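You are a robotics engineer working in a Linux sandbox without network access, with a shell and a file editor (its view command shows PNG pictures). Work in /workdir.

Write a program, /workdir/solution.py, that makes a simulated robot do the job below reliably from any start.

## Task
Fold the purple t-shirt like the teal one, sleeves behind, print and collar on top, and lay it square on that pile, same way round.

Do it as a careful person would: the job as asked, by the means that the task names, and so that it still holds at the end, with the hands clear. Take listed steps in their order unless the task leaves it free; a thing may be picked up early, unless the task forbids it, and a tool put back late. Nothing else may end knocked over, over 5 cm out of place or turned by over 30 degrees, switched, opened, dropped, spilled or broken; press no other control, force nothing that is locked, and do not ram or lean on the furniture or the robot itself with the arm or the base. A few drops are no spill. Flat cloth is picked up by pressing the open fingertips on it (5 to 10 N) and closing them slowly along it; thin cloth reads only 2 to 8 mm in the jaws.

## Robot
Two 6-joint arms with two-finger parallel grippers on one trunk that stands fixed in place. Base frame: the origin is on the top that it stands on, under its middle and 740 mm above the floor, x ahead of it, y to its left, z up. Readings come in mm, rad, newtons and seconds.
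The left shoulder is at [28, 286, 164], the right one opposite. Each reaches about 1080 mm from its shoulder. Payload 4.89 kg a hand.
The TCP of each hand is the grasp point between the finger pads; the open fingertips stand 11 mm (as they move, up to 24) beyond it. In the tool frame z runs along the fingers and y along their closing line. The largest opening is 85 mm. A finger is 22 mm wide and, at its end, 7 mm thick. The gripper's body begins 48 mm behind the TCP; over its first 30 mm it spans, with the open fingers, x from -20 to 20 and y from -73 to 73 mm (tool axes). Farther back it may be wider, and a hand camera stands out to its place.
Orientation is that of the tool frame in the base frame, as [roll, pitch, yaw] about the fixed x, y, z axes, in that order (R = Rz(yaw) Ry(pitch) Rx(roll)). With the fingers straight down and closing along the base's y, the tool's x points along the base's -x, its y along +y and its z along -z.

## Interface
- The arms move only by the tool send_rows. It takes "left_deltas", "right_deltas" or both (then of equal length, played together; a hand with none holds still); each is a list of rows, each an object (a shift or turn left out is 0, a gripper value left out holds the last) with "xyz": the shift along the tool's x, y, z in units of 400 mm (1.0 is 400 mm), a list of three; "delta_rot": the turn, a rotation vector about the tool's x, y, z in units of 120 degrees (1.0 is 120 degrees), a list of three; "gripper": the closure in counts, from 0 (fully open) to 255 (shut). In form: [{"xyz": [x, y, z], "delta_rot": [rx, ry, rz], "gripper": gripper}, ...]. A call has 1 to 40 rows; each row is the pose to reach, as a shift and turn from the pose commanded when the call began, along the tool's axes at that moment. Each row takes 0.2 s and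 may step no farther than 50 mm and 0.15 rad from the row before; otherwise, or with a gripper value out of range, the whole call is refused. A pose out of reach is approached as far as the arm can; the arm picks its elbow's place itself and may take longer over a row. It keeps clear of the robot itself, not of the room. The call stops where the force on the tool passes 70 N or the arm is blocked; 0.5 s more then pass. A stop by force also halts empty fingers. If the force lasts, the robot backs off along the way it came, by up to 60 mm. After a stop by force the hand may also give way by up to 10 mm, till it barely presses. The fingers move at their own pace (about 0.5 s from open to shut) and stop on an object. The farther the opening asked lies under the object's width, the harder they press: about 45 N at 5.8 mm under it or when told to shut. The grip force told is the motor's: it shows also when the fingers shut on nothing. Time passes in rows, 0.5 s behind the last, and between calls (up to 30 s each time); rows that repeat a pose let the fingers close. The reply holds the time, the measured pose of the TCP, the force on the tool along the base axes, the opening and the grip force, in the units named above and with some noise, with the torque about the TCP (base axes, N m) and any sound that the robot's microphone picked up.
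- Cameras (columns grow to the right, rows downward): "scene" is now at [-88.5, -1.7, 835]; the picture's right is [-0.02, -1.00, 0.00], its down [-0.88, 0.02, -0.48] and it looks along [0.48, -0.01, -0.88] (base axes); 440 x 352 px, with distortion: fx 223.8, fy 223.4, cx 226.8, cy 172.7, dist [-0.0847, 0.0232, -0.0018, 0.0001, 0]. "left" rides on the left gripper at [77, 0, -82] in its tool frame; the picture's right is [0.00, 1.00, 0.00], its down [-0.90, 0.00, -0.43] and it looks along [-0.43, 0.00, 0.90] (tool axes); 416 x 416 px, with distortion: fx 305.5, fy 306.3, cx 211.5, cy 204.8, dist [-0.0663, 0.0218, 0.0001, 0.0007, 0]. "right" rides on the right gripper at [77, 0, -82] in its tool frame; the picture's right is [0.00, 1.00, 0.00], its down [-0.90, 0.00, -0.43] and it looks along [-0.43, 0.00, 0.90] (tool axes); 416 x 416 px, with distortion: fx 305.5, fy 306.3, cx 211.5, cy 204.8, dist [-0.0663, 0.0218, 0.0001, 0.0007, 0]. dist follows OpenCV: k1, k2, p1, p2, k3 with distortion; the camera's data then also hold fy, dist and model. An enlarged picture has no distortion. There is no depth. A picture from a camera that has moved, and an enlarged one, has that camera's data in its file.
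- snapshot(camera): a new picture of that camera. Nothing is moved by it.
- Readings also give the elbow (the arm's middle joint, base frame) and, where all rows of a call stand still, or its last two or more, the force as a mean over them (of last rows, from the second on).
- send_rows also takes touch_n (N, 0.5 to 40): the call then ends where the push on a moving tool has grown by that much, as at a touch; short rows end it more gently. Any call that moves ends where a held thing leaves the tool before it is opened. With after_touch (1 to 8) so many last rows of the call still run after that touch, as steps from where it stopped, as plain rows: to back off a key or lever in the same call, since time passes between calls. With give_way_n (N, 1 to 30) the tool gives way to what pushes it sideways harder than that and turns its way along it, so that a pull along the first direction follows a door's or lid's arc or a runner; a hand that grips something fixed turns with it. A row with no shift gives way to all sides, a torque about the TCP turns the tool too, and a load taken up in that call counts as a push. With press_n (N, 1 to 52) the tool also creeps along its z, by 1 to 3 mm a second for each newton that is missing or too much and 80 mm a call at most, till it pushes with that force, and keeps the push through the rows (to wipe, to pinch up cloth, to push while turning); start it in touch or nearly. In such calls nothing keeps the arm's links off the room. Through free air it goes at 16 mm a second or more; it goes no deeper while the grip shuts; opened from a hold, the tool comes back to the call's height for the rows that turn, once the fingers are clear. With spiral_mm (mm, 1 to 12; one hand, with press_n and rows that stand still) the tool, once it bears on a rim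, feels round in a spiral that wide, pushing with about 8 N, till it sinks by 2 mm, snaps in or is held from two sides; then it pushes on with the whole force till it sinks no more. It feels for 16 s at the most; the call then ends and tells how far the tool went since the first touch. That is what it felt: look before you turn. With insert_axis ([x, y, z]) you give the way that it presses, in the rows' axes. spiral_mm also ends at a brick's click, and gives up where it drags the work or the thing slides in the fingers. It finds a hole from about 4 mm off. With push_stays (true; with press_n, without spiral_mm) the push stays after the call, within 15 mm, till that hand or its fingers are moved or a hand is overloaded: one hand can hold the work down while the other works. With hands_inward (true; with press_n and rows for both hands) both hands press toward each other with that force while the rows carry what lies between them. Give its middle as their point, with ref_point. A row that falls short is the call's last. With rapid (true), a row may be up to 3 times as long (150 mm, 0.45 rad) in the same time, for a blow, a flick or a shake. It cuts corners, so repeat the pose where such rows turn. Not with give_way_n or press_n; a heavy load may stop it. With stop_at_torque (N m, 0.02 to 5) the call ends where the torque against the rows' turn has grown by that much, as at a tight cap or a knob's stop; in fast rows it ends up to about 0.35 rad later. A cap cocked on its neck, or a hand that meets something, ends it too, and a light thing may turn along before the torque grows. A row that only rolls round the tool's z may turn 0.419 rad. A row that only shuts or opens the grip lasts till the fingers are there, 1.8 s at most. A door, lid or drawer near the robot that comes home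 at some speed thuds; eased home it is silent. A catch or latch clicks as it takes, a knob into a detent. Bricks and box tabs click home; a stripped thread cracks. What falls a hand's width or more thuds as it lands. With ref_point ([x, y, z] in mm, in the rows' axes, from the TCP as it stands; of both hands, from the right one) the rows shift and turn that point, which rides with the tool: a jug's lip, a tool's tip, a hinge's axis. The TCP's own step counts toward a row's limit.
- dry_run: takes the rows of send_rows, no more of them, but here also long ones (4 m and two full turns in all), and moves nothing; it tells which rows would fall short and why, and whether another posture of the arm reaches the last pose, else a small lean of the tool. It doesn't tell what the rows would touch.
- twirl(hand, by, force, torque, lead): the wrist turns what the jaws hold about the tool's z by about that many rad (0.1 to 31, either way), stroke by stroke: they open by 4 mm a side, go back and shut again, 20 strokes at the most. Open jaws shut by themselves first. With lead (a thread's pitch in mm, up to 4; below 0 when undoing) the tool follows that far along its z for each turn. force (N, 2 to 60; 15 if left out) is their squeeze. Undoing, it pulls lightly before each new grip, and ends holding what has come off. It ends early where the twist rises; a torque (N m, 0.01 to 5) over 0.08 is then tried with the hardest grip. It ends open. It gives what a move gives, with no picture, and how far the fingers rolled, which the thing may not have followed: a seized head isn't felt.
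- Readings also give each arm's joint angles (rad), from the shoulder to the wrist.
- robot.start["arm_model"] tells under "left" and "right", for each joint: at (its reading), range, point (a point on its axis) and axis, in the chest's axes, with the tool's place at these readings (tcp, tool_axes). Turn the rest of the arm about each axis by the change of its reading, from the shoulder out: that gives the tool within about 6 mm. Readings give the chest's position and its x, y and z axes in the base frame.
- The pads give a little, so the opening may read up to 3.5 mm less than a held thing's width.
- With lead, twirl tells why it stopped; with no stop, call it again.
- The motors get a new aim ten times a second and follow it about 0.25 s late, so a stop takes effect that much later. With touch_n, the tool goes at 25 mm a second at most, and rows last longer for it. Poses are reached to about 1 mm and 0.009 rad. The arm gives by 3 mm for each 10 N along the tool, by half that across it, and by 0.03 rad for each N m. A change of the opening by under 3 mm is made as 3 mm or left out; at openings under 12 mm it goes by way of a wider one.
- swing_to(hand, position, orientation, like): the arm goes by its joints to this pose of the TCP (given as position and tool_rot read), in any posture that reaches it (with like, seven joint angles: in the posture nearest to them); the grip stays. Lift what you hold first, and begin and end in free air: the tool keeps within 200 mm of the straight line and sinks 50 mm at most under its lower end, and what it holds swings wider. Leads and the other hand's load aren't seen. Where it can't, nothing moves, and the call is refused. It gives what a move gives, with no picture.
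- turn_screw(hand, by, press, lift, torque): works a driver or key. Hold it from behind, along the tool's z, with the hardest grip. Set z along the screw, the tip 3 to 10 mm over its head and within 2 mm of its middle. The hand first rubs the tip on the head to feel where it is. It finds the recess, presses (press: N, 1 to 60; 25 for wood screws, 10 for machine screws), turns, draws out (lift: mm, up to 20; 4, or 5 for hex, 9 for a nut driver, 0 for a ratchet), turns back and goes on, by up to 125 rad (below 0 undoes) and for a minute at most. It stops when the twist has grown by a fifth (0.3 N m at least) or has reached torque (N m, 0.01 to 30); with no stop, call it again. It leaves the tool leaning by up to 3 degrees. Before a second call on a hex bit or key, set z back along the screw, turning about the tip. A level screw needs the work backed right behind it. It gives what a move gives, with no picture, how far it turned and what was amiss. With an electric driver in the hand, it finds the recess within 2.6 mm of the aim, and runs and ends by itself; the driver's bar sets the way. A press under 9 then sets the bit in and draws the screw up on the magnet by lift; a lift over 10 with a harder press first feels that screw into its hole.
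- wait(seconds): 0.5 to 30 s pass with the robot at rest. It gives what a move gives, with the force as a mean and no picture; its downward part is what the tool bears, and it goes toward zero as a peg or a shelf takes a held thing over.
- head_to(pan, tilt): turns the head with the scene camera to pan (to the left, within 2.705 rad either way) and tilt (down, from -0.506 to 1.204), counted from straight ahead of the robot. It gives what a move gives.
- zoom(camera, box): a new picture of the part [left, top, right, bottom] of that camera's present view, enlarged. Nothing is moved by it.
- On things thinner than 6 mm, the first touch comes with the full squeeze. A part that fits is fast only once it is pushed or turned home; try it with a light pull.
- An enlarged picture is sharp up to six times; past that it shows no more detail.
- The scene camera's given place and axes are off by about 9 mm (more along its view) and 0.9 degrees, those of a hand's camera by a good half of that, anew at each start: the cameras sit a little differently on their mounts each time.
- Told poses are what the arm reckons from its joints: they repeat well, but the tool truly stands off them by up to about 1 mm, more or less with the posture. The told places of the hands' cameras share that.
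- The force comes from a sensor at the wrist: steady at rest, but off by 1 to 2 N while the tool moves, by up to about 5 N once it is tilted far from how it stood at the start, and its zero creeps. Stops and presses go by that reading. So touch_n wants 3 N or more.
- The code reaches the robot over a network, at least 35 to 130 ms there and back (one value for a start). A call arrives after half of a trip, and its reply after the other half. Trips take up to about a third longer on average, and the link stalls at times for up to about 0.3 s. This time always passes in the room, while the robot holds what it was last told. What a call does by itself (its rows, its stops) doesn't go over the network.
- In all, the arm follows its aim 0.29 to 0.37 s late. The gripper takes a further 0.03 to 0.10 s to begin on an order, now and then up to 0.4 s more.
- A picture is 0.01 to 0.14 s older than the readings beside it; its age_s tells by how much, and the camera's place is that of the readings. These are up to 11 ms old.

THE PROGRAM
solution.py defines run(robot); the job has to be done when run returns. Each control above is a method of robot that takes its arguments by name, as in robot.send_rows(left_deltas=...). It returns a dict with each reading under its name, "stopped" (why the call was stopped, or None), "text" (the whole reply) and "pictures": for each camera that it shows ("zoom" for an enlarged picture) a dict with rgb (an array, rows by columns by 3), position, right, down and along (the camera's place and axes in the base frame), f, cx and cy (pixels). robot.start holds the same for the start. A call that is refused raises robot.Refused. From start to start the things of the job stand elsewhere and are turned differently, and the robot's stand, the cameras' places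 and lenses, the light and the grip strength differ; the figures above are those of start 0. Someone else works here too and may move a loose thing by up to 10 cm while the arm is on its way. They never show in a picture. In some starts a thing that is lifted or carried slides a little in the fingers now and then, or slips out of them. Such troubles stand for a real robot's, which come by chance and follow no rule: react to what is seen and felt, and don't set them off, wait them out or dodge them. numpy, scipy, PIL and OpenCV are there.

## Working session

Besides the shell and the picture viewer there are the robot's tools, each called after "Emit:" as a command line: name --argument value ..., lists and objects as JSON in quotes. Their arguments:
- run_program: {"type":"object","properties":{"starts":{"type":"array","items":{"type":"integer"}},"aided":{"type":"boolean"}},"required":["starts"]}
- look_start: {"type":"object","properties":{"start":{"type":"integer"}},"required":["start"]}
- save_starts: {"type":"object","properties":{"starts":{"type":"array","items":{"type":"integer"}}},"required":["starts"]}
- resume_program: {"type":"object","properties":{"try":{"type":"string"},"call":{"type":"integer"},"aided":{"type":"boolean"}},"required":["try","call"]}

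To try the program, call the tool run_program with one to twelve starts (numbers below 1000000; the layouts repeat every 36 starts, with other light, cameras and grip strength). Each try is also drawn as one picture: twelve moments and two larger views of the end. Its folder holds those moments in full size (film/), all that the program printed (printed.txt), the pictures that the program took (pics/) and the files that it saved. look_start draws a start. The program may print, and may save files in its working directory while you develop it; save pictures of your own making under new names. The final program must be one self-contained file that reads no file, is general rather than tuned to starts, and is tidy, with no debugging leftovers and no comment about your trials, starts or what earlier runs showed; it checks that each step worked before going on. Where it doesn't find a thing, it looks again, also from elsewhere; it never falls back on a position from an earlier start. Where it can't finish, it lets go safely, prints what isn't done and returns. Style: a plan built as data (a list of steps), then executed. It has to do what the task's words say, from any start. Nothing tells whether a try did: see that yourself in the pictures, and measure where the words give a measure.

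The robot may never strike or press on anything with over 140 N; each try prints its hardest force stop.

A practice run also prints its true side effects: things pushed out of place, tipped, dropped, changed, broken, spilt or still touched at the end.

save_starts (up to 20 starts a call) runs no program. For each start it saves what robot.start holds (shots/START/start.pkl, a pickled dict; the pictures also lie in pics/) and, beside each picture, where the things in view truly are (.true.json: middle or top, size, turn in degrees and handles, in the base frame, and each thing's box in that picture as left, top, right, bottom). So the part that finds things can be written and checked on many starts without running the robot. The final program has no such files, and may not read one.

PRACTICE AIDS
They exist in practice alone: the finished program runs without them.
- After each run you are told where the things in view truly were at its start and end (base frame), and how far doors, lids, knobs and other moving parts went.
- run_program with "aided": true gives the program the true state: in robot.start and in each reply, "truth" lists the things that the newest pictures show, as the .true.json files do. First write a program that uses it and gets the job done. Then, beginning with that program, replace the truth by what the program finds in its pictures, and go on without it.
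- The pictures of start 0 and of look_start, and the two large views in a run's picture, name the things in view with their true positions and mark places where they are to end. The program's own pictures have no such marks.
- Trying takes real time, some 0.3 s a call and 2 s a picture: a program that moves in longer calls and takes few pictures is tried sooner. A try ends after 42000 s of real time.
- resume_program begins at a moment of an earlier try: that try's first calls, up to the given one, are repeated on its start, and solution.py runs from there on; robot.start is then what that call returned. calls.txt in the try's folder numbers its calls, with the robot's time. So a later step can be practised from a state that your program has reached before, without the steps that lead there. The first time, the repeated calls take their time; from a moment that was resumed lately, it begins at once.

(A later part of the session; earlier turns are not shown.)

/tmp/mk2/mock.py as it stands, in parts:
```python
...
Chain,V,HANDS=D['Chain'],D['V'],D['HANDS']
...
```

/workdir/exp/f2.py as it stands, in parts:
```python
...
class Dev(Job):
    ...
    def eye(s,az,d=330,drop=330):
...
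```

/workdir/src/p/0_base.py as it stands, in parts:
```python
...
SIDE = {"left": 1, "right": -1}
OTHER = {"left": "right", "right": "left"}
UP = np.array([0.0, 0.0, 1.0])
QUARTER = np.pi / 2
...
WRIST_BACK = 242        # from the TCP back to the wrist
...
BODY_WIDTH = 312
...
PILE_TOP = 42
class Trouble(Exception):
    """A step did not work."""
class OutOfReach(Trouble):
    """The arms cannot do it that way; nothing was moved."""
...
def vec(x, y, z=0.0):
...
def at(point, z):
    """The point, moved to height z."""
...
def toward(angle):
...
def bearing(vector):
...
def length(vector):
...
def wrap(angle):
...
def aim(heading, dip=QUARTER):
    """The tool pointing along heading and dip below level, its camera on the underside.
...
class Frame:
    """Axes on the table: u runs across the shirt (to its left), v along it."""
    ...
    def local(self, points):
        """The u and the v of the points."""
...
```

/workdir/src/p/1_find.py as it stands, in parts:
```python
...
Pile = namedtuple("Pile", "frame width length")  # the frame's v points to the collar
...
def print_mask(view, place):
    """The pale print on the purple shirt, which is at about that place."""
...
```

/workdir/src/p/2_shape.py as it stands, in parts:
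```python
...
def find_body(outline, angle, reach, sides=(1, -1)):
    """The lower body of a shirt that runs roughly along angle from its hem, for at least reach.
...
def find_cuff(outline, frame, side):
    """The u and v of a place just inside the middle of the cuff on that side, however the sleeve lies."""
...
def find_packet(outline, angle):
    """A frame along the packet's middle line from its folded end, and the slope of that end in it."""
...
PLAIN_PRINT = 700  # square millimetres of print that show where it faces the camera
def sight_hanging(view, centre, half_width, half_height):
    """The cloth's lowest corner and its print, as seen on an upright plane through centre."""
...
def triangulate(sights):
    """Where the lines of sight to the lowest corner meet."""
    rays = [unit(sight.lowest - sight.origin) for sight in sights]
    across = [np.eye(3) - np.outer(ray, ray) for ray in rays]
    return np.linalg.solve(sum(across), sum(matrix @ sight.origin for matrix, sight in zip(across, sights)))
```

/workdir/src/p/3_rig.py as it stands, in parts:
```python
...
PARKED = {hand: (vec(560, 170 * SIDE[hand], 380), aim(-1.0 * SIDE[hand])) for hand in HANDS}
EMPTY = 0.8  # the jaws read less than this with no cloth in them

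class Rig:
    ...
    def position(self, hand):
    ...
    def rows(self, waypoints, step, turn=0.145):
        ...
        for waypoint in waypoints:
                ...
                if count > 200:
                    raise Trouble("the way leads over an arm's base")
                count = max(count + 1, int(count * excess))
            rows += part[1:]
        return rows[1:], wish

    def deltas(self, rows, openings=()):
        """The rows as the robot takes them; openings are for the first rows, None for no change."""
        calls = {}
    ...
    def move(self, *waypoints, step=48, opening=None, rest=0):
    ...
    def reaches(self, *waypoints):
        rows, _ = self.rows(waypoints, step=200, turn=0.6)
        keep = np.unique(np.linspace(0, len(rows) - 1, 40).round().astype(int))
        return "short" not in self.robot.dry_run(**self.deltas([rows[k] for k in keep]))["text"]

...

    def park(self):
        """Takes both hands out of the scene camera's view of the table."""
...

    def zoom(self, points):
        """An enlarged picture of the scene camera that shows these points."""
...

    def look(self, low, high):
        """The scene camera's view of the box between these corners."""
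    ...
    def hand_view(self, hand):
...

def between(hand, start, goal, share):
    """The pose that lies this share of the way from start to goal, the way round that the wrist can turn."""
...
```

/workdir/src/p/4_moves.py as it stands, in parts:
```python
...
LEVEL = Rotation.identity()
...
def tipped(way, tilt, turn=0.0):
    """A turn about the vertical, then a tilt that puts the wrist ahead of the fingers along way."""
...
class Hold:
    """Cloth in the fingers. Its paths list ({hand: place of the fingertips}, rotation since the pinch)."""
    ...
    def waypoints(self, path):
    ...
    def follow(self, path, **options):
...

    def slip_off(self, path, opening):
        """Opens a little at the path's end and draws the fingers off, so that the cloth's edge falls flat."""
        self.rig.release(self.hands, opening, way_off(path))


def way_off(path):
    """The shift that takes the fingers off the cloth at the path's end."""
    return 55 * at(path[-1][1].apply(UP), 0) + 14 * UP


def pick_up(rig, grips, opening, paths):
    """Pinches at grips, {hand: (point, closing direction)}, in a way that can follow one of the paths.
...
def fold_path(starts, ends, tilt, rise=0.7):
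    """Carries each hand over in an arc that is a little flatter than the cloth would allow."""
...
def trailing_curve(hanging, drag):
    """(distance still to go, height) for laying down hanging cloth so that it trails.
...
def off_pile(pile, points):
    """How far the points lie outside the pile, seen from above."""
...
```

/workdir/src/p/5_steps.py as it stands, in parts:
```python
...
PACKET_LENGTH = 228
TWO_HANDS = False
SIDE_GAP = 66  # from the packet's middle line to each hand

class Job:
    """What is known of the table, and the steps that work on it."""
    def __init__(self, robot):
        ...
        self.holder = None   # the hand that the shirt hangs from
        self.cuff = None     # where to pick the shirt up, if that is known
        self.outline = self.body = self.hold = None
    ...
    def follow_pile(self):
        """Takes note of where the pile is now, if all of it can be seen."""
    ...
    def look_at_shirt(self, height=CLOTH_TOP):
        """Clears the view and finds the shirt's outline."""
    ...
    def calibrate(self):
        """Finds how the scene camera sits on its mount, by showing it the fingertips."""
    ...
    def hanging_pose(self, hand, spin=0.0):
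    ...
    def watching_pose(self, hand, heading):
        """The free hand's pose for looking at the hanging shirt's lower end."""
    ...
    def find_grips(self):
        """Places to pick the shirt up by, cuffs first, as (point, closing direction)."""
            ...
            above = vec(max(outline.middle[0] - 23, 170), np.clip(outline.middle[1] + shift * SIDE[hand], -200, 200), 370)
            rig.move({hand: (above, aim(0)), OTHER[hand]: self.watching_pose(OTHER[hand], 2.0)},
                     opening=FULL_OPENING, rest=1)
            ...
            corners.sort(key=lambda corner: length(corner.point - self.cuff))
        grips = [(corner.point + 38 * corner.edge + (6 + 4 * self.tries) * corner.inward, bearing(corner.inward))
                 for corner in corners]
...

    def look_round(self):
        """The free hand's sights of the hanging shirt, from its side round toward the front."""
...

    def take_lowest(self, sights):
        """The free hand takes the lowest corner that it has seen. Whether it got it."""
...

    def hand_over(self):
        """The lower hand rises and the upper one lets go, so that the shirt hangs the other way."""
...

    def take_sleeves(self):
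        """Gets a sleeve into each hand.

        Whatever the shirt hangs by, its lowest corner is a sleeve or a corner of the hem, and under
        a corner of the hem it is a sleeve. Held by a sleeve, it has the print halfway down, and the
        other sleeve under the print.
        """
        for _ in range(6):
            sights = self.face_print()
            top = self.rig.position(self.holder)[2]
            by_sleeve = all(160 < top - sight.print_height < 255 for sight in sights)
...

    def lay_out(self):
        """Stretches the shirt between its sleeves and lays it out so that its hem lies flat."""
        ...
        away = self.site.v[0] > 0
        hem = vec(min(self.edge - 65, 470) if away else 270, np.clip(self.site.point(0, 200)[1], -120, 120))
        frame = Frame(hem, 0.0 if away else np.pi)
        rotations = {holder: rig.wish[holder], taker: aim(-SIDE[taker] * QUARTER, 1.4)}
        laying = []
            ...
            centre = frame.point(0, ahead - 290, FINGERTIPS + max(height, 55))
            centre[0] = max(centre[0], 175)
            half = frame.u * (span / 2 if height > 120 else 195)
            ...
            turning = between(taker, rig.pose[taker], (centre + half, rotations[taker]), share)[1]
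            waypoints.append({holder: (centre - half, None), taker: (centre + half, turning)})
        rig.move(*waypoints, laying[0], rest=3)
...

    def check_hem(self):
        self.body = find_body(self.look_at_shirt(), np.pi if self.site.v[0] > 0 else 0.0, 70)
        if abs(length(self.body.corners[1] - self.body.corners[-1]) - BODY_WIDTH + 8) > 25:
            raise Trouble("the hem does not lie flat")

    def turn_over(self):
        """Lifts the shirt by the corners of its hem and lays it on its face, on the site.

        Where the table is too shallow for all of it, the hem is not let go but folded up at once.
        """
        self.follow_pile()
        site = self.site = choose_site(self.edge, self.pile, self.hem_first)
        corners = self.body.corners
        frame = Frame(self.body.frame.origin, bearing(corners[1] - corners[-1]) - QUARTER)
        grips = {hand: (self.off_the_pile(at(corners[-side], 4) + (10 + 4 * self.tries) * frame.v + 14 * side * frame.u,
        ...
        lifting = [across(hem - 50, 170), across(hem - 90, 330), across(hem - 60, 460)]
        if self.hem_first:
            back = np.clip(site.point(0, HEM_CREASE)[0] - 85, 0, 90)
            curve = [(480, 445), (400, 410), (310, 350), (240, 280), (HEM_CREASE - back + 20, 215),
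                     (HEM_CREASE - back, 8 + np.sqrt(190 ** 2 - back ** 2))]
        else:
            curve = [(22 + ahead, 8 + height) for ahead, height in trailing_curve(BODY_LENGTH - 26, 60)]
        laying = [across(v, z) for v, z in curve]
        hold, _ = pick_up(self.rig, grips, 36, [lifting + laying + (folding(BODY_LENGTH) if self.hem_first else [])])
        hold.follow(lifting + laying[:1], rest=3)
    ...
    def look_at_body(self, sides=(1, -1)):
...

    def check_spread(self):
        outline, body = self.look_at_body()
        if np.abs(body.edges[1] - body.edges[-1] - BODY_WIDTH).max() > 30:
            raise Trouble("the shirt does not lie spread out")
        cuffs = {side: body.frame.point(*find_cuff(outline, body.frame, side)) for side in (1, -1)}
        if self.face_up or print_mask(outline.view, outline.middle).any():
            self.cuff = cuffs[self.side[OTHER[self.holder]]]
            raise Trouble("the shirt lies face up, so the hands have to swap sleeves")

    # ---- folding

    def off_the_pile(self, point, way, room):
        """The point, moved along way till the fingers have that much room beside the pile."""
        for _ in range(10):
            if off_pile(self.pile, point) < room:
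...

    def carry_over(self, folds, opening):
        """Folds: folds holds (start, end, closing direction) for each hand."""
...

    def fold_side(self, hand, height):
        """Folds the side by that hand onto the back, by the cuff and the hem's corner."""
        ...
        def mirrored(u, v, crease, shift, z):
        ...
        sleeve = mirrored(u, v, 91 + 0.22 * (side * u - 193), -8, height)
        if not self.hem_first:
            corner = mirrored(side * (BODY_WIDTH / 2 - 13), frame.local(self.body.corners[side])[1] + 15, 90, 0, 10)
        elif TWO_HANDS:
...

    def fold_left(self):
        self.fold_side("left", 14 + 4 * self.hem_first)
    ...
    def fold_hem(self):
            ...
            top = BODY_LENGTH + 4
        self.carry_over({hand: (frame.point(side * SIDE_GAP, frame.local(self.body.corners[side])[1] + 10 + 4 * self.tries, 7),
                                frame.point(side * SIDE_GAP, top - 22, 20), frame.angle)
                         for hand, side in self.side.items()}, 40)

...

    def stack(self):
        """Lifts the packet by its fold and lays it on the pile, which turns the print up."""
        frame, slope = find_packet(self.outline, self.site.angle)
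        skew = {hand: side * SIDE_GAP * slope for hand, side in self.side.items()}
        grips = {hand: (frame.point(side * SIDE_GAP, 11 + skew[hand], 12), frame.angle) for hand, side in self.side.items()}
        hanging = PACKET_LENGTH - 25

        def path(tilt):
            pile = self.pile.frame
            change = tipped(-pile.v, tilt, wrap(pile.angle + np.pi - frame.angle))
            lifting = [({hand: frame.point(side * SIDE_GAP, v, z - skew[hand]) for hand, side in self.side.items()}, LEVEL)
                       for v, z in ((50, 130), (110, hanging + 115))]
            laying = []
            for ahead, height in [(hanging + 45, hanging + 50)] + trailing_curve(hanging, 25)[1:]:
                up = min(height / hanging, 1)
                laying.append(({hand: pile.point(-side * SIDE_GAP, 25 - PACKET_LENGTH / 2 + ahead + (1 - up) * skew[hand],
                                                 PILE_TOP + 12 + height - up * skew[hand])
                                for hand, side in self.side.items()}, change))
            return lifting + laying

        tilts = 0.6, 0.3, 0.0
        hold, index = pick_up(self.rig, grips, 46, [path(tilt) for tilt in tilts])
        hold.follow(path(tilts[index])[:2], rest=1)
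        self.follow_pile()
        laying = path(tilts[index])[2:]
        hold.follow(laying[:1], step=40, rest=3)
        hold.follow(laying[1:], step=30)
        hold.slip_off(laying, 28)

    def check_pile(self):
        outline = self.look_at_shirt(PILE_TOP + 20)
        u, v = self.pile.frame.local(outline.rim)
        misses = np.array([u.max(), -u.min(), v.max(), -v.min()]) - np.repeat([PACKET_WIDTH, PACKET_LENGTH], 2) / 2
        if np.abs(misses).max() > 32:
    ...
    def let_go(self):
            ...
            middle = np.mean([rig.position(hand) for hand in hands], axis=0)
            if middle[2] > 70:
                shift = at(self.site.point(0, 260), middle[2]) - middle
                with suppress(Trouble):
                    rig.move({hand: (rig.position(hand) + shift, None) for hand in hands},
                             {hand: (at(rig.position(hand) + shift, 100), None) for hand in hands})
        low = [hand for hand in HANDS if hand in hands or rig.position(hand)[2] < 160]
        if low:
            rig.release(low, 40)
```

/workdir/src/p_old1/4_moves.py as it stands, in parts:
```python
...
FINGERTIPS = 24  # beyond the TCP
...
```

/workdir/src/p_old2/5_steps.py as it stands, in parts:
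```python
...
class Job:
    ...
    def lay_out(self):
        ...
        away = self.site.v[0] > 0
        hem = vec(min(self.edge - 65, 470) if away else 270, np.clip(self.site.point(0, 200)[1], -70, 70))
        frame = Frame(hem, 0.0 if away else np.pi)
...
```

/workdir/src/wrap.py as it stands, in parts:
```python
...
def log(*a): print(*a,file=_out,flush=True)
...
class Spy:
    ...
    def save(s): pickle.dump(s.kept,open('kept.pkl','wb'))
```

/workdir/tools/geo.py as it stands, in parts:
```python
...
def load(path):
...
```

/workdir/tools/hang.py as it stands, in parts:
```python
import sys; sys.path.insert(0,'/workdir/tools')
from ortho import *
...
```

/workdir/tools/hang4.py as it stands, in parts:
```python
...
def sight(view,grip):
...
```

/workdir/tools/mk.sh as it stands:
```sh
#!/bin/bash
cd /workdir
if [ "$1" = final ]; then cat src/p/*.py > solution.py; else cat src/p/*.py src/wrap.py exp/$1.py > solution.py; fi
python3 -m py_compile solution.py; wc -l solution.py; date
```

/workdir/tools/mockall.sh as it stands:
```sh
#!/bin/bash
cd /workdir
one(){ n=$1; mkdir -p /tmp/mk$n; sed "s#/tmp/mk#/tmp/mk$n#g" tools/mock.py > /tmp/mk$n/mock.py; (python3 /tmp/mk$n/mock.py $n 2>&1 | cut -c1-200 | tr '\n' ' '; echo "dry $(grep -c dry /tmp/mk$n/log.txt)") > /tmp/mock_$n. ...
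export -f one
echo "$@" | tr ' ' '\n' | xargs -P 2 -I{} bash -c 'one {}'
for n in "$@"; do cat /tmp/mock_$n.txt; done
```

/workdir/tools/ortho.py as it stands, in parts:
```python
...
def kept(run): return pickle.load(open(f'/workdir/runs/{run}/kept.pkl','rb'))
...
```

```bash
cd /workdir && ls runs/016_start12/film && python3 - <<'E'
import cv2,glob,numpy as np,pickle
F=sorted(glob.glob('runs/016_start12/film/*'))
I=[cv2.imread(f) for f in F]; print([i.shape for i in I])
K=pickle.load(open('runs/016_start12/kept.pkl','rb'))
A=[cv2.resize(I[j],(640,480)) for j in (-4,-3,-2)]
B=[cv2.resize(k['pic']['rgb'][...,::-1],(640,480)) for k in [[k for k in K if k['tag']=='stack'][0],[k for k in K if k['tag']=='check_pile'][-1],K[-1]]]
cv2.imwrite('view/a.png',np.vstack([np.hstack(A),np.hstack(B)]))
for k in K:
    if k['tag'] in('check_packet','stack','check_pile') and k['truth']: print(k['tag'],k['truth']['own_corners'],k['truth']['neck'],k['truth']['corners'])
E
```

```text
00_0s.png
01_7s.png
02_29s.png
03_39s.png
04_53s.png
05_64s.png
06_84s.png
07_97s.png
08_111s.png
09_124s.png
10_151s.png
11_161s.png
[(400, 640, 3), (400, 640, 3), (400, 640, 3), (400, 640, 3), (400, 640, 3), (400, 640, 3), (400, 640, 3), (400, 640, 3), (400, 640, 3), (400, 640, 3), (400, 640, 3), (400, 640, 3)]
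check_packet [[383.0, -199.0, 12.0], [393.0, -175.0, 19.0], [310.0, -174.0, 24.0], [323.0, -177.0, 51.0]] [428.0, -170.0, 2.0] [[412.0, -98.0, 12.0], [206.0, -97.0, 12.0], [208.0, -276.0, 16.0], [407.0, -255.0, 9.0]]
check_packet [[383.0, -199.0, 12.0], [393.0, -175.0, 19.0], [310.0, -174.0, 24.0], [323.0, -177.0, 51.0]] [428.0, -170.0, 2.0] [[412.0, -98.0, 12.0], [206.0, -97.0, 12.0], [208.0, -276.0, 16.0], [407.0, -255.0, 9.0]]
stack [[340.0, -205.0, 154.0], [343.0, -189.0, 150.0], [333.0, -181.0, 234.0], [353.0, -187.0, 212.0]] [342.0, -181.0, 107.0] [[372.0, -124.0, 152.0], [294.0, -103.0, 316.0], [308.0, -275.0, 326.0], [379.0, -262.0, 168.0]]
stack [[341.0, -204.0, 154.0], [343.0, -189.0, 150.0], [333.0, -180.0, 233.0], [353.0, -186.0, 212.0]] [340.0, -180.0, 107.0] [[370.0, -124.0, 151.0], [294.0, -103.0, 316.0], [308.0, -275.0, 326.0], [381.0, -260.0, 168.0]]
check_pile [[160.0, 192.0, 43.0], [183.0, 230.0, 43.0], [270.0, 201.0, 43.0], [245.0, 186.0, 43.0]] [141.0, 242.0, 43.0] [[175.0, 310.0, 57.0], [134.0, 135.0, 45.0], [294.0, 85.0, 62.0], [363.0, 251.0, 69.0]]
check_pile [[160.0, 192.0, 43.0], [183.0, 230.0, 43.0], [270.0, 201.0, 43.0], [245.0, 186.0, 43.0]] [141.0, 242.0, 43.0] [[175.0, 310.0, 57.0], [134.0, 135.0, 45.0], [294.0, 85.0, 62.0], [363.0, 251.0, 69.0]]
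```

View /workdir/view/a.png

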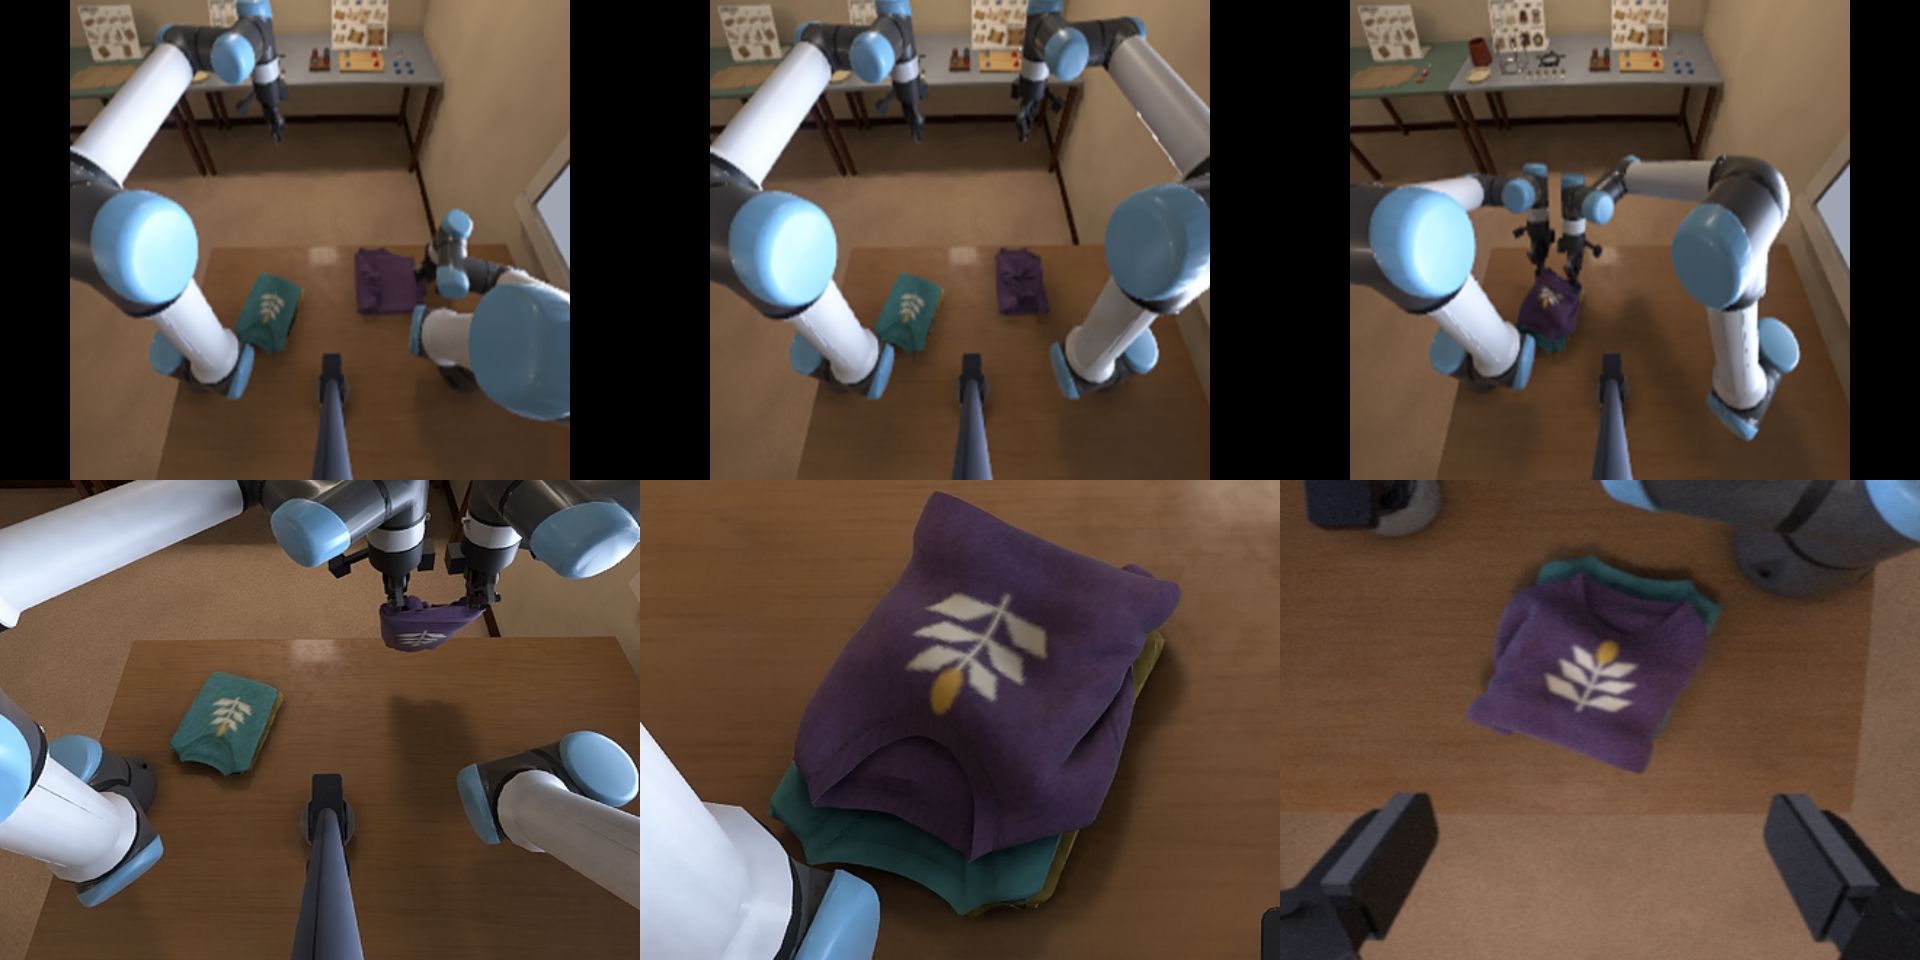

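```bash
cd /workdir && cat > tools/ed.py <<'E'
def sub(f,a,b,n=1):
    p='/workdir/src/p/'+f; s=open(p).read(); assert s.count(a)>=1,(f,a[:60]); open(p,'w').write(s.replace(a,b) if n==0 else s.replace(a,b,n))
def cut(f,a,b,new):
    p='/workdir/src/p/'+f; s=open(p).read(); i=s.index(a); j=s.index(b,i) if b else len(s); open(p,'w').write(s[:i]+new+s[j:])
E
python3 - <<'E'
import sys; sys.path.insert(0,'/workdir/tools')
from ed import *
# ---- rig
sub('3_rig.py','EMPTY = 0.8','ASIDE = {hand: (vec(400, 470 * SIDE[hand], 380), aim(0)) for hand in HANDS}\nHANDS_APART = 105\nEMPTY = 0.8')
sub('3_rig.py','''                    raise Trouble("the way leads over an arm's base")''','''                    raise OutOfReach("the way leads over an arm's base")''')
sub('3_rig.py','''            rows += part[1:]
''','''            rows += part[1:]
        gaps = [hand_gap({**self.pose, **row}) for row in rows]
        if min(gaps) < min(HANDS_APART, gaps[0] - 5):
            raise OutOfReach("the hands would meet")
''')
sub('3_rig.py','''        rows, _ = self.rows(waypoints, step=200, turn=0.6)
''','''        try:
            rows, _ = self.rows(waypoints, step=80, turn=0.3)
        except OutOfReach:
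            return False
''')
cut('3_rig.py','    def park(','    def zoom','''    def park(self, **poses):
        """Takes both hands out of the scene camera's view of the table, one by one if need be."""
        poses = {**PARKED, **poses}
        for hands in (HANDS, HANDS[:1], HANDS[1:], HANDS[:1]):
            hands = [hand for hand in hands if length(self.position(hand) - poses[hand][0]) > 10]
            if hands:
                with suppress(Trouble):
                    self.move({hand: (at(self.position(hand), max(self.position(hand)[2], 160)), None) for hand in hands},
                              {hand: poses[hand] for hand in hands})

''')
sub('3_rig.py','def between(','''def hand_gap(poses):
    """How near the two hands' axes come, from the fingertips to the wrists."""
    left, right = (poses[hand][0] + np.linspace(FINGERTIPS, -WRIST_BACK, 8)[:, None] * poses[hand][1].apply(UP)
                   for hand in HANDS)
    return np.linalg.norm(left[:, None] - right, axis=-1).min()


def between(''')
# ---- shape
sub('2_shape.py','''    return np.linalg.solve(sum(across), sum(matrix @ sight.origin for matrix, sight in zip(across, sights)))''',
'''    across = [matrix + 0.004 * np.eye(3) for matrix in across]
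    return np.linalg.solve(sum(across), sum(matrix @ sight.lowest for matrix, sight in zip(across, sights)))''')
# ---- steps
sub('5_steps.py','        self.cuff = None     #','        self.spin = 0.0      # how far that hand is turned\n        self.cuff = None     #')
sub('5_steps.py','{hand: (above, aim(0)), OTHER[hand]: self.watching_pose(OTHER[hand], 2.0)}','{hand: (above, aim(0)), OTHER[hand]: ASIDE[OTHER[hand]]}')
cut('5_steps.py','        grips = [(corner.point + 38','    def look_round','''        grips = []
        for corner in corners:
            point = corner.point + 38 * corner.edge + (6 + 4 * self.tries) * corner.inward
            if off_pile(self.pile, point) > 0:
                point = self.off_the_pile(point, corner.inward, 33)
            grips.append((point, bearing(corner.inward)))
        return [(at(point, 3 if off_pile(self.pile, point) > 0 else PILE_TOP + 15), closing)
                for point, closing in grips + [(outline.middle, QUARTER)]
                if point[0] < self.edge - 20 and not -20 < off_pile(self.pile, point) < 33]

    def hang_up(self):
        """Lifts the shirt by one place, so that it hangs free."""
        rig, hand = self.rig, self.holder
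        for point, closing in self.find_grips():
            with suppress(OutOfReach):
                lifting = [({hand: at(point, 220)}, LEVEL)]
                hold, _ = pick_up(rig, {hand: (point, closing)}, 45, [lifting])
                break
        else:
            raise Trouble("the hand cannot get at the shirt")
        self.cuff = None
        rig.move(*hold.waypoints(lifting), {hand: self.hanging_pose(hand)})

''')
cut('5_steps.py','    def look_round(','    def take_lowest','''    def look_round(self, spin):
        """Spins the hanging shirt and gives the free hand's sights of it, from its side round to the front."""
        rig, holder, taker = self.rig, self.holder, OTHER[self.holder]
        self.spin = np.clip(spin, -3.1, 2.7)
        sights = []
        for heading in (1.6, 2.05, 2.5):
            rig.move({holder: self.hanging_pose(holder, self.spin), taker: self.watching_pose(taker, heading)},
                     opening=None, rest=1 if sights else 9)
            sights.append(sight_hanging(rig.hand_view(taker), rig.position(holder) - 350 * UP, 200, 250))
        return sights

    def face_print(self):
        """Spins the hanging shirt till its print faces the free hand, unless a fold hides it."""
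        for spin in (0.0, -3.0, -1.5, 1.5):
            sights = self.look_round(spin)
            areas = [sight.print_area for sight in sights]
            if max(areas) > 0 and np.median(areas) < PLAIN_PRINT:
                sights = self.look_round(spin + 0.7 * np.sign(areas[0] - areas[2]))
            plain = [sight for sight in sights if sight.print_area > PLAIN_PRINT]
            if len(plain) > 1:
                return plain
        return sights

''')
cut('5_steps.py','    def hand_over(','    def lay_out','''    def take_sleeves(self):
        """Takes the lowest corner under the print. If the shirt hangs by a sleeve, that is the other one."""
        sights = self.face_print()
        for _ in range(4):
            if self.take_lowest(sights):
                return
            sights = self.look_round(self.spin - np.copysign(0.5, self.spin))
        raise Trouble("the free hand did not get the lowest corner")

''')
sub('5_steps.py','''        frame = Frame(hem, 0.0 if away else np.pi)
        rotations = {holder: rig.wish[holder], taker''','''        to_pile = vec(0, np.sign(self.pile.frame.origin[1]))
        flank = hem + BODY_WIDTH / 2 * to_pile - 80 * self.site.v
        frame = Frame(hem + self.off_the_pile(flank, -to_pile, 0) - flank, 0.0 if away else np.pi)
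        nearest = 175 + max(abs(frame.origin[1]) - 70, 0)
        rotations = {holder: self.hanging_pose(holder, np.clip(self.spin, -2.1, 2.0))[1], taker''')
sub('5_steps.py','-120, 120))','-70, 70))')
sub('5_steps.py','max(centre[0], 175)','max(centre[0], nearest)')
sub('5_steps.py','waypoints.append({holder: (centre - half, None)','waypoints.append({holder: (centre - half, rotations[holder])')
cut('5_steps.py','    def check_hem(','    def turn_over','''    def check_hem(self):
        """Held by a sleeve and a corner of the hem, the shirt trails its other sleeve instead, by that corner."""
        outline = self.look_at_shirt()
        angle = np.pi if self.site.v[0] > 0 else 0.0
        with suppress(Trouble):
            body = self.body = find_body(outline, angle, 70)
            widths = np.append(body.edges[1] - body.edges[-1], length(body.corners[1] - body.corners[-1]))
            if np.abs(widths - BODY_WIDTH + 6).max() < 32 and body.frame.local(outline.rim)[1].min() > -28:
                return
        self.cuff = outline.rim[np.argmin(outline.rim @ toward(angle))]
        self.holder = "left" if self.cuff[1] > outline.middle[1] else "right"
        raise Trouble("the hem does not lie flat")

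''')
cut('5_steps.py','    def check_spread(','    # ---- folding','''    def check_spread(self):
        self.cuff = self.site.point(205 * self.side[self.holder], 285)
        outline, body = self.look_at_body()
        if self.face_up or print_mask(outline.view, outline.middle).any():
            self.holder = OTHER[self.holder]
            raise Trouble("the shirt lies face up, so the hands have to swap sleeves")
        if np.abs(body.edges[1] - body.edges[-1] - BODY_WIDTH).max() > 30:
            raise Trouble("the shirt does not lie spread out")
        for hand, side in self.side.items():
            self.holder, self.cuff = OTHER[hand], body.frame.point(-205 * side, 285)
            find_cuff(outline, body.frame, side)
        self.cuff = None

''')
cut('5_steps.py','        if not self.hem_first:\n            corner','    def fold_left','''        if self.hem_first:
            self.carry_over([{hand: sleeve}, {OTHER[hand]: sleeve}], 32)
        else:
            corner = mirrored(side * (BODY_WIDTH / 2 - 13), frame.local(self.body.corners[side])[1] + 15, 90, 0, 10)
            near, far = sorted((corner, sleeve), key=lambda fold: fold[0][0])
            self.carry_over([{hand: near, OTHER[hand]: far}, {hand: far, OTHER[hand]: near}], 32)

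''')
cut('5_steps.py','    def carry_over(','    def fold_side','''    def carry_over(self, choices, opening):
        """Makes a fold in the first way that is in reach. Each gives its hands (start, end, closing direction)."""
        for folds in choices:
            starts, ends = ({hand: fold[k] for hand, fold in folds.items()} for k in (0, 1))
            paths = [fold_path(starts, ends, tilt) for tilt in (0.5, 0.25, 0.0)]
            with suppress(OutOfReach):
                hold, index = pick_up(self.rig, {hand: (fold[0], fold[2]) for hand, fold in folds.items()}, opening, paths)
                break
        else:
            raise Trouble("the hands cannot get at the cloth")
        hold.follow(paths[index])
        hold.slip_off(paths[index], 24)

''')
sub('5_steps.py','self.carry_over({hand: (frame.point(side * SIDE_GAP, frame.local','self.carry_over([{hand: (frame.point(side * SIDE_GAP, frame.local')
sub('5_steps.py','for hand, side in self.side.items()}, 40)','for hand, side in self.side.items()}], 40)')
sub('5_steps.py','TWO_HANDS = False\n','')
cut('5_steps.py','    def stack(','    def check_pile','''    def stack(self):
        """Lifts the packet by its fold and lays it on the pile, which turns the print up."""
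        frame, slope = find_packet(self.outline, self.site.angle)
        hanging = PACKET_LENGTH - 25

        def path(spots, tilt):
            """The hands hold the fold at these u. Where it is askew, they keep the middle line straight."""
            pile = self.pile.frame
            change = tipped(-pile.v, tilt, wrap(pile.angle + np.pi - frame.angle))
            steps = [({hand: frame.point(u, v, z - slope * u) for hand, u in spots.items()}, LEVEL)
                     for v, z in ((50, 130), (110, hanging + 115))]
            for ahead, height in [(hanging + 45, hanging + 50)] + trailing_curve(hanging, 25)[1:]:
                askew = slope * (pile.v - min(height / hanging, 1) * (pile.v + UP))
                steps.append(({hand: pile.point(-u, 25 - PACKET_LENGTH / 2 + ahead, PILE_TOP + 12 + height) + u * askew
                               for hand, u in spots.items()}, change))
            return steps

        tilts = 0.6, 0.3, 0.0
        for spots in ({hand: side * SIDE_GAP for hand, side in self.side.items()}, {"left": 0}, {"right": 0}):
            grips = {hand: (frame.point(u, 11 + slope * u, 12), frame.angle) for hand, u in spots.items()}
            with suppress(OutOfReach):
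                hold, index = pick_up(self.rig, grips, 46, [path(spots, tilt) for tilt in tilts])
                break
        else:
            raise Trouble("the hands cannot take the packet to the pile")
        hold.follow(path(spots, tilts[index])[:2], rest=1)
        self.follow_pile()
        laying = path(spots, tilts[index])[2:]
        hold.follow(laying[:1], step=40, rest=3)
        hold.follow(laying[1:], step=30)
        hold.slip_off(laying, *STACK_OFF)

''')
sub('5_steps.py','SIDE_GAP = 66','STACK_OFF = 28, 14\nSIDE_GAP = 66')
sub('4_moves.py','''    def slip_off(self, path, opening):''','''    def slip_off(self, path, opening, rise=14):''')
sub('4_moves.py','opening, way_off(path))','opening, way_off(path, rise))')
sub('4_moves.py','def way_off(path):','def way_off(path, rise=14):')
sub('4_moves.py','0) + 14 * UP','0) + rise * UP')
cut('5_steps.py','            if middle[2] > 70:','        low = [hand','''            if middle[2] > 70:
                with suppress(Trouble):
                    shift = at(self.site.point(0, 260) - middle, 0)
                    rig.move({hand: (rig.position(hand) + shift, None) for hand in hands})
                with suppress(Trouble):
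                    rig.move({hand: (at(rig.position(hand), 100), None) for hand in hands})
''')
E
cat > exp/g2.py <<'E'

MOCK=False
def run(robot):
    spy=Spy(robot); job=Job(spy); spy.job=job; rig=job.rig
    try:
        spy.tag='calibrate'; job.calibrate(); rig.park()
        spy.tag='look'
        for P in (vec(450,400,380),vec(400,470,380),vec(330,500,380),vec(480,500,300)):
            rig.park(left=(P,aim(0))); rig.look(vec(-150,0),vec(500,520,60))
        spy.tag='hand'
        rig.park(left=(vec(230,200,380),aim(0,1.9))); rig.hand_view('left')
        rig.park(left=ASIDE['left'])
        job.edge=350
        for name,(x,y,a),S in (('32',(40,216,93),(-88,-64)),('2',(125,217,106),(0,-104))):
            job.pile=Pile(Frame(vec(x,y),np.radians(a+90)),180,220); job.site=Frame(vec(*S),0.); job.side={'left':1,'right':-1}
            rig.park(); log('layout',name)
            G=globals(); G['find_packet']=lambda o,a:(Frame(job.site.point(0,208),0.),0.)
            def stop(s,path,**k): raise Trouble(f'would go with {s.hands} '+str({h:np.round(r.as_euler("xyz"),2) for h,r in s.rotations.items()}))
            Hold.follow=stop
            try: job.stack()
            except Trouble as e: log('RESULT',e)
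    except Exception as e:
        print(repr(e)); log(traceback.format_exc())
    spy.save()
E
tools/mk.sh h1 && tools/mockall.sh 0 7 18 32 && tools/mk.sh g2
```

```text
1296 solution.py
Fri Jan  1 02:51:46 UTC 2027
The purple t-shirt lies folded on the pile. 0 t 130 dry 4
The purple t-shirt lies folded on the pile. 7 t 115 dry 0
Could not fold up the hem: the hands would meet. Could not fold up the hem: the hands would meet. Could not fold up the hem: the hands would meet. Not done: fold up the hem; see the packet's size; lay it on the pile; see it lie square, print up. 18 t 134 dry 0
The purple t-shirt lies folded on the pile. 32 t 116 dry 0
1289 solution.py
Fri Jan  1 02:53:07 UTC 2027
```

```bash
cd /workdir && ls && wc -l src/p/*.py && cat tools/mk.sh && cat tools/mockall.sh && cat exp/h1.py && cat exp/g2.py
```

```text
__pycache__
exp
kept.pkl
log.txt
pics
runs
shots
solution.py
src
start0
tools
view
  255 src/p/0_base.py
  123 src/p/1_find.py
   98 src/p/2_shape.py
  174 src/p/3_rig.py
  121 src/p/4_moves.py
  414 src/p/5_steps.py
   49 src/p/6_plan.py
 1234 total
#!/bin/bash
cd /workdir
if [ "$1" = final ]; then cat src/p/*.py > solution.py; else cat src/p/*.py src/wrap.py exp/$1.py > solution.py; fi
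python3 -m py_compile solution.py; wc -l solution.py; date
#!/bin/bash
cd /workdir
one(){ n=$1; mkdir -p /tmp/mk$n; sed "s#/tmp/mk#/tmp/mk$n#g" tools/mock.py > /tmp/mk$n/mock.py; (python3 /tmp/mk$n/mock.py $n 2>&1 | cut -c1-200 | tr '\n' ' '; echo "dry $(grep -c dry /tmp/mk$n/log.txt)") > /tmp/mock_$n.txt; }
export -f one
echo "$@" | tr ' ' '\n' | xargs -P 2 -I{} bash -c 'one {}'
for n in "$@"; do cat /tmp/mock_$n.txt; done

STARTS={(348, -59): 0, (293, -31): 1, (257, -36): 2, (320, -118): 3, (370, -100): 4, (320, -120): 5, (305, -124): 6, (233, -93): 7, (359, -54): 8, (410, -144): 9, (338, -99): 10, (295, -89): 11, (270, -157): 12, (236, -50): 13, (430, -115): 14, (229, -34): 15, (245, 20): 16, (314, -7): 17, (121, 156): 18, (271, 21): 19, (369, -79): 20, (131, 156): 21, (340, -122): 22, (366, -104): 23, (387, -93): 24, (420, -76): 25, (260, 73): 26, (297, -31): 27, (302, 11): 28, (156, -90): 29, (246, -111): 30, (283, -53): 31, (179, -66): 32, (262, -8): 33, (286, -64): 34, (247, -79): 35}
MOCK=False
_run=run
SETBACKS=2
def top_views(job):
    rig=job.rig; p=job.pile.frame; hand='left' if p.origin[1]>0 else 'right'; q=aim(0,QUARTER+0.3)
    for P in (at(p.origin,400)+vec(70,0),at(p.origin,400)+vec(150,-60*SIDE[hand])):
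        if rig.reaches({hand:(P,q),OTHER[hand]:(vec(560,300*SIDE[OTHER[hand]],380),None)}):
            rig.move({hand:(P,q),OTHER[hand]:(vec(560,300*SIDE[OTHER[hand]],380),None)},opening=85,rest=1); rig.hand_view(hand); break
    rig.park()
def run(robot):
    spy=Spy(robot)
    def wrapped(f):
        def g(job):
            spy.job=job; spy.tag=f.__name__
            try: f(job)
            except Exception as e:
                log('!!',f.__name__,repr(e)); raise
            finally:
                if f.__name__=='check_pile':
                    spy.tag='top'
                    with suppress(Trouble): top_views(job)
                spy.save()
            if f.__name__ in('survey','turn_over'): log('site',job.edge,job.pile.frame.origin.round(),round(job.pile.frame.angle,2),job.site.origin,round(job.site.angle,2))
        return g
    W={s.action:wrapped(s.action) for s in PLAN}
    PLAN[:]=[s._replace(action=W[s.action],back_to=W[s.back_to]) for s in PLAN]
    try: _run(spy)
    except Exception as e: print(repr(e)); log(traceback.format_exc())
    spy.save()

MOCK=False
def run(robot):
    spy=Spy(robot); job=Job(spy); spy.job=job; rig=job.rig
    try:
        spy.tag='calibrate'; job.calibrate(); rig.park()
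        spy.tag='look'
        for P in (vec(450,400,380),vec(400,470,380),vec(330,500,380),vec(480,500,300)):
            rig.park(left=(P,aim(0))); rig.look(vec(-150,0),vec(500,520,60))
        spy.tag='hand'
        rig.park(left=(vec(230,200,380),aim(0,1.9))); rig.hand_view('left')
        rig.park(left=ASIDE['left'])
        job.edge=350
        for name,(x,y,a),S in (('32',(40,216,93),(-88,-64)),('2',(125,217,106),(0,-104))):
            job.pile=Pile(Frame(vec(x,y),np.radians(a+90)),180,220); job.site=Frame(vec(*S),0.); job.side={'left':1,'right':-1}
            rig.park(); log('layout',name)
            G=globals(); G['find_packet']=lambda o,a:(Frame(job.site.point(0,208),0.),0.)
            def stop(s,path,**k): raise Trouble(f'would go with {s.hands} '+str({h:np.round(r.as_euler("xyz"),2) for h,r in s.rotations.items()}))
            Hold.follow=stop
            try: job.stack()
            except Trouble as e: log('RESULT',e)
    except Exception as e:
        print(repr(e)); log(traceback.format_exc())
    spy.save()
```

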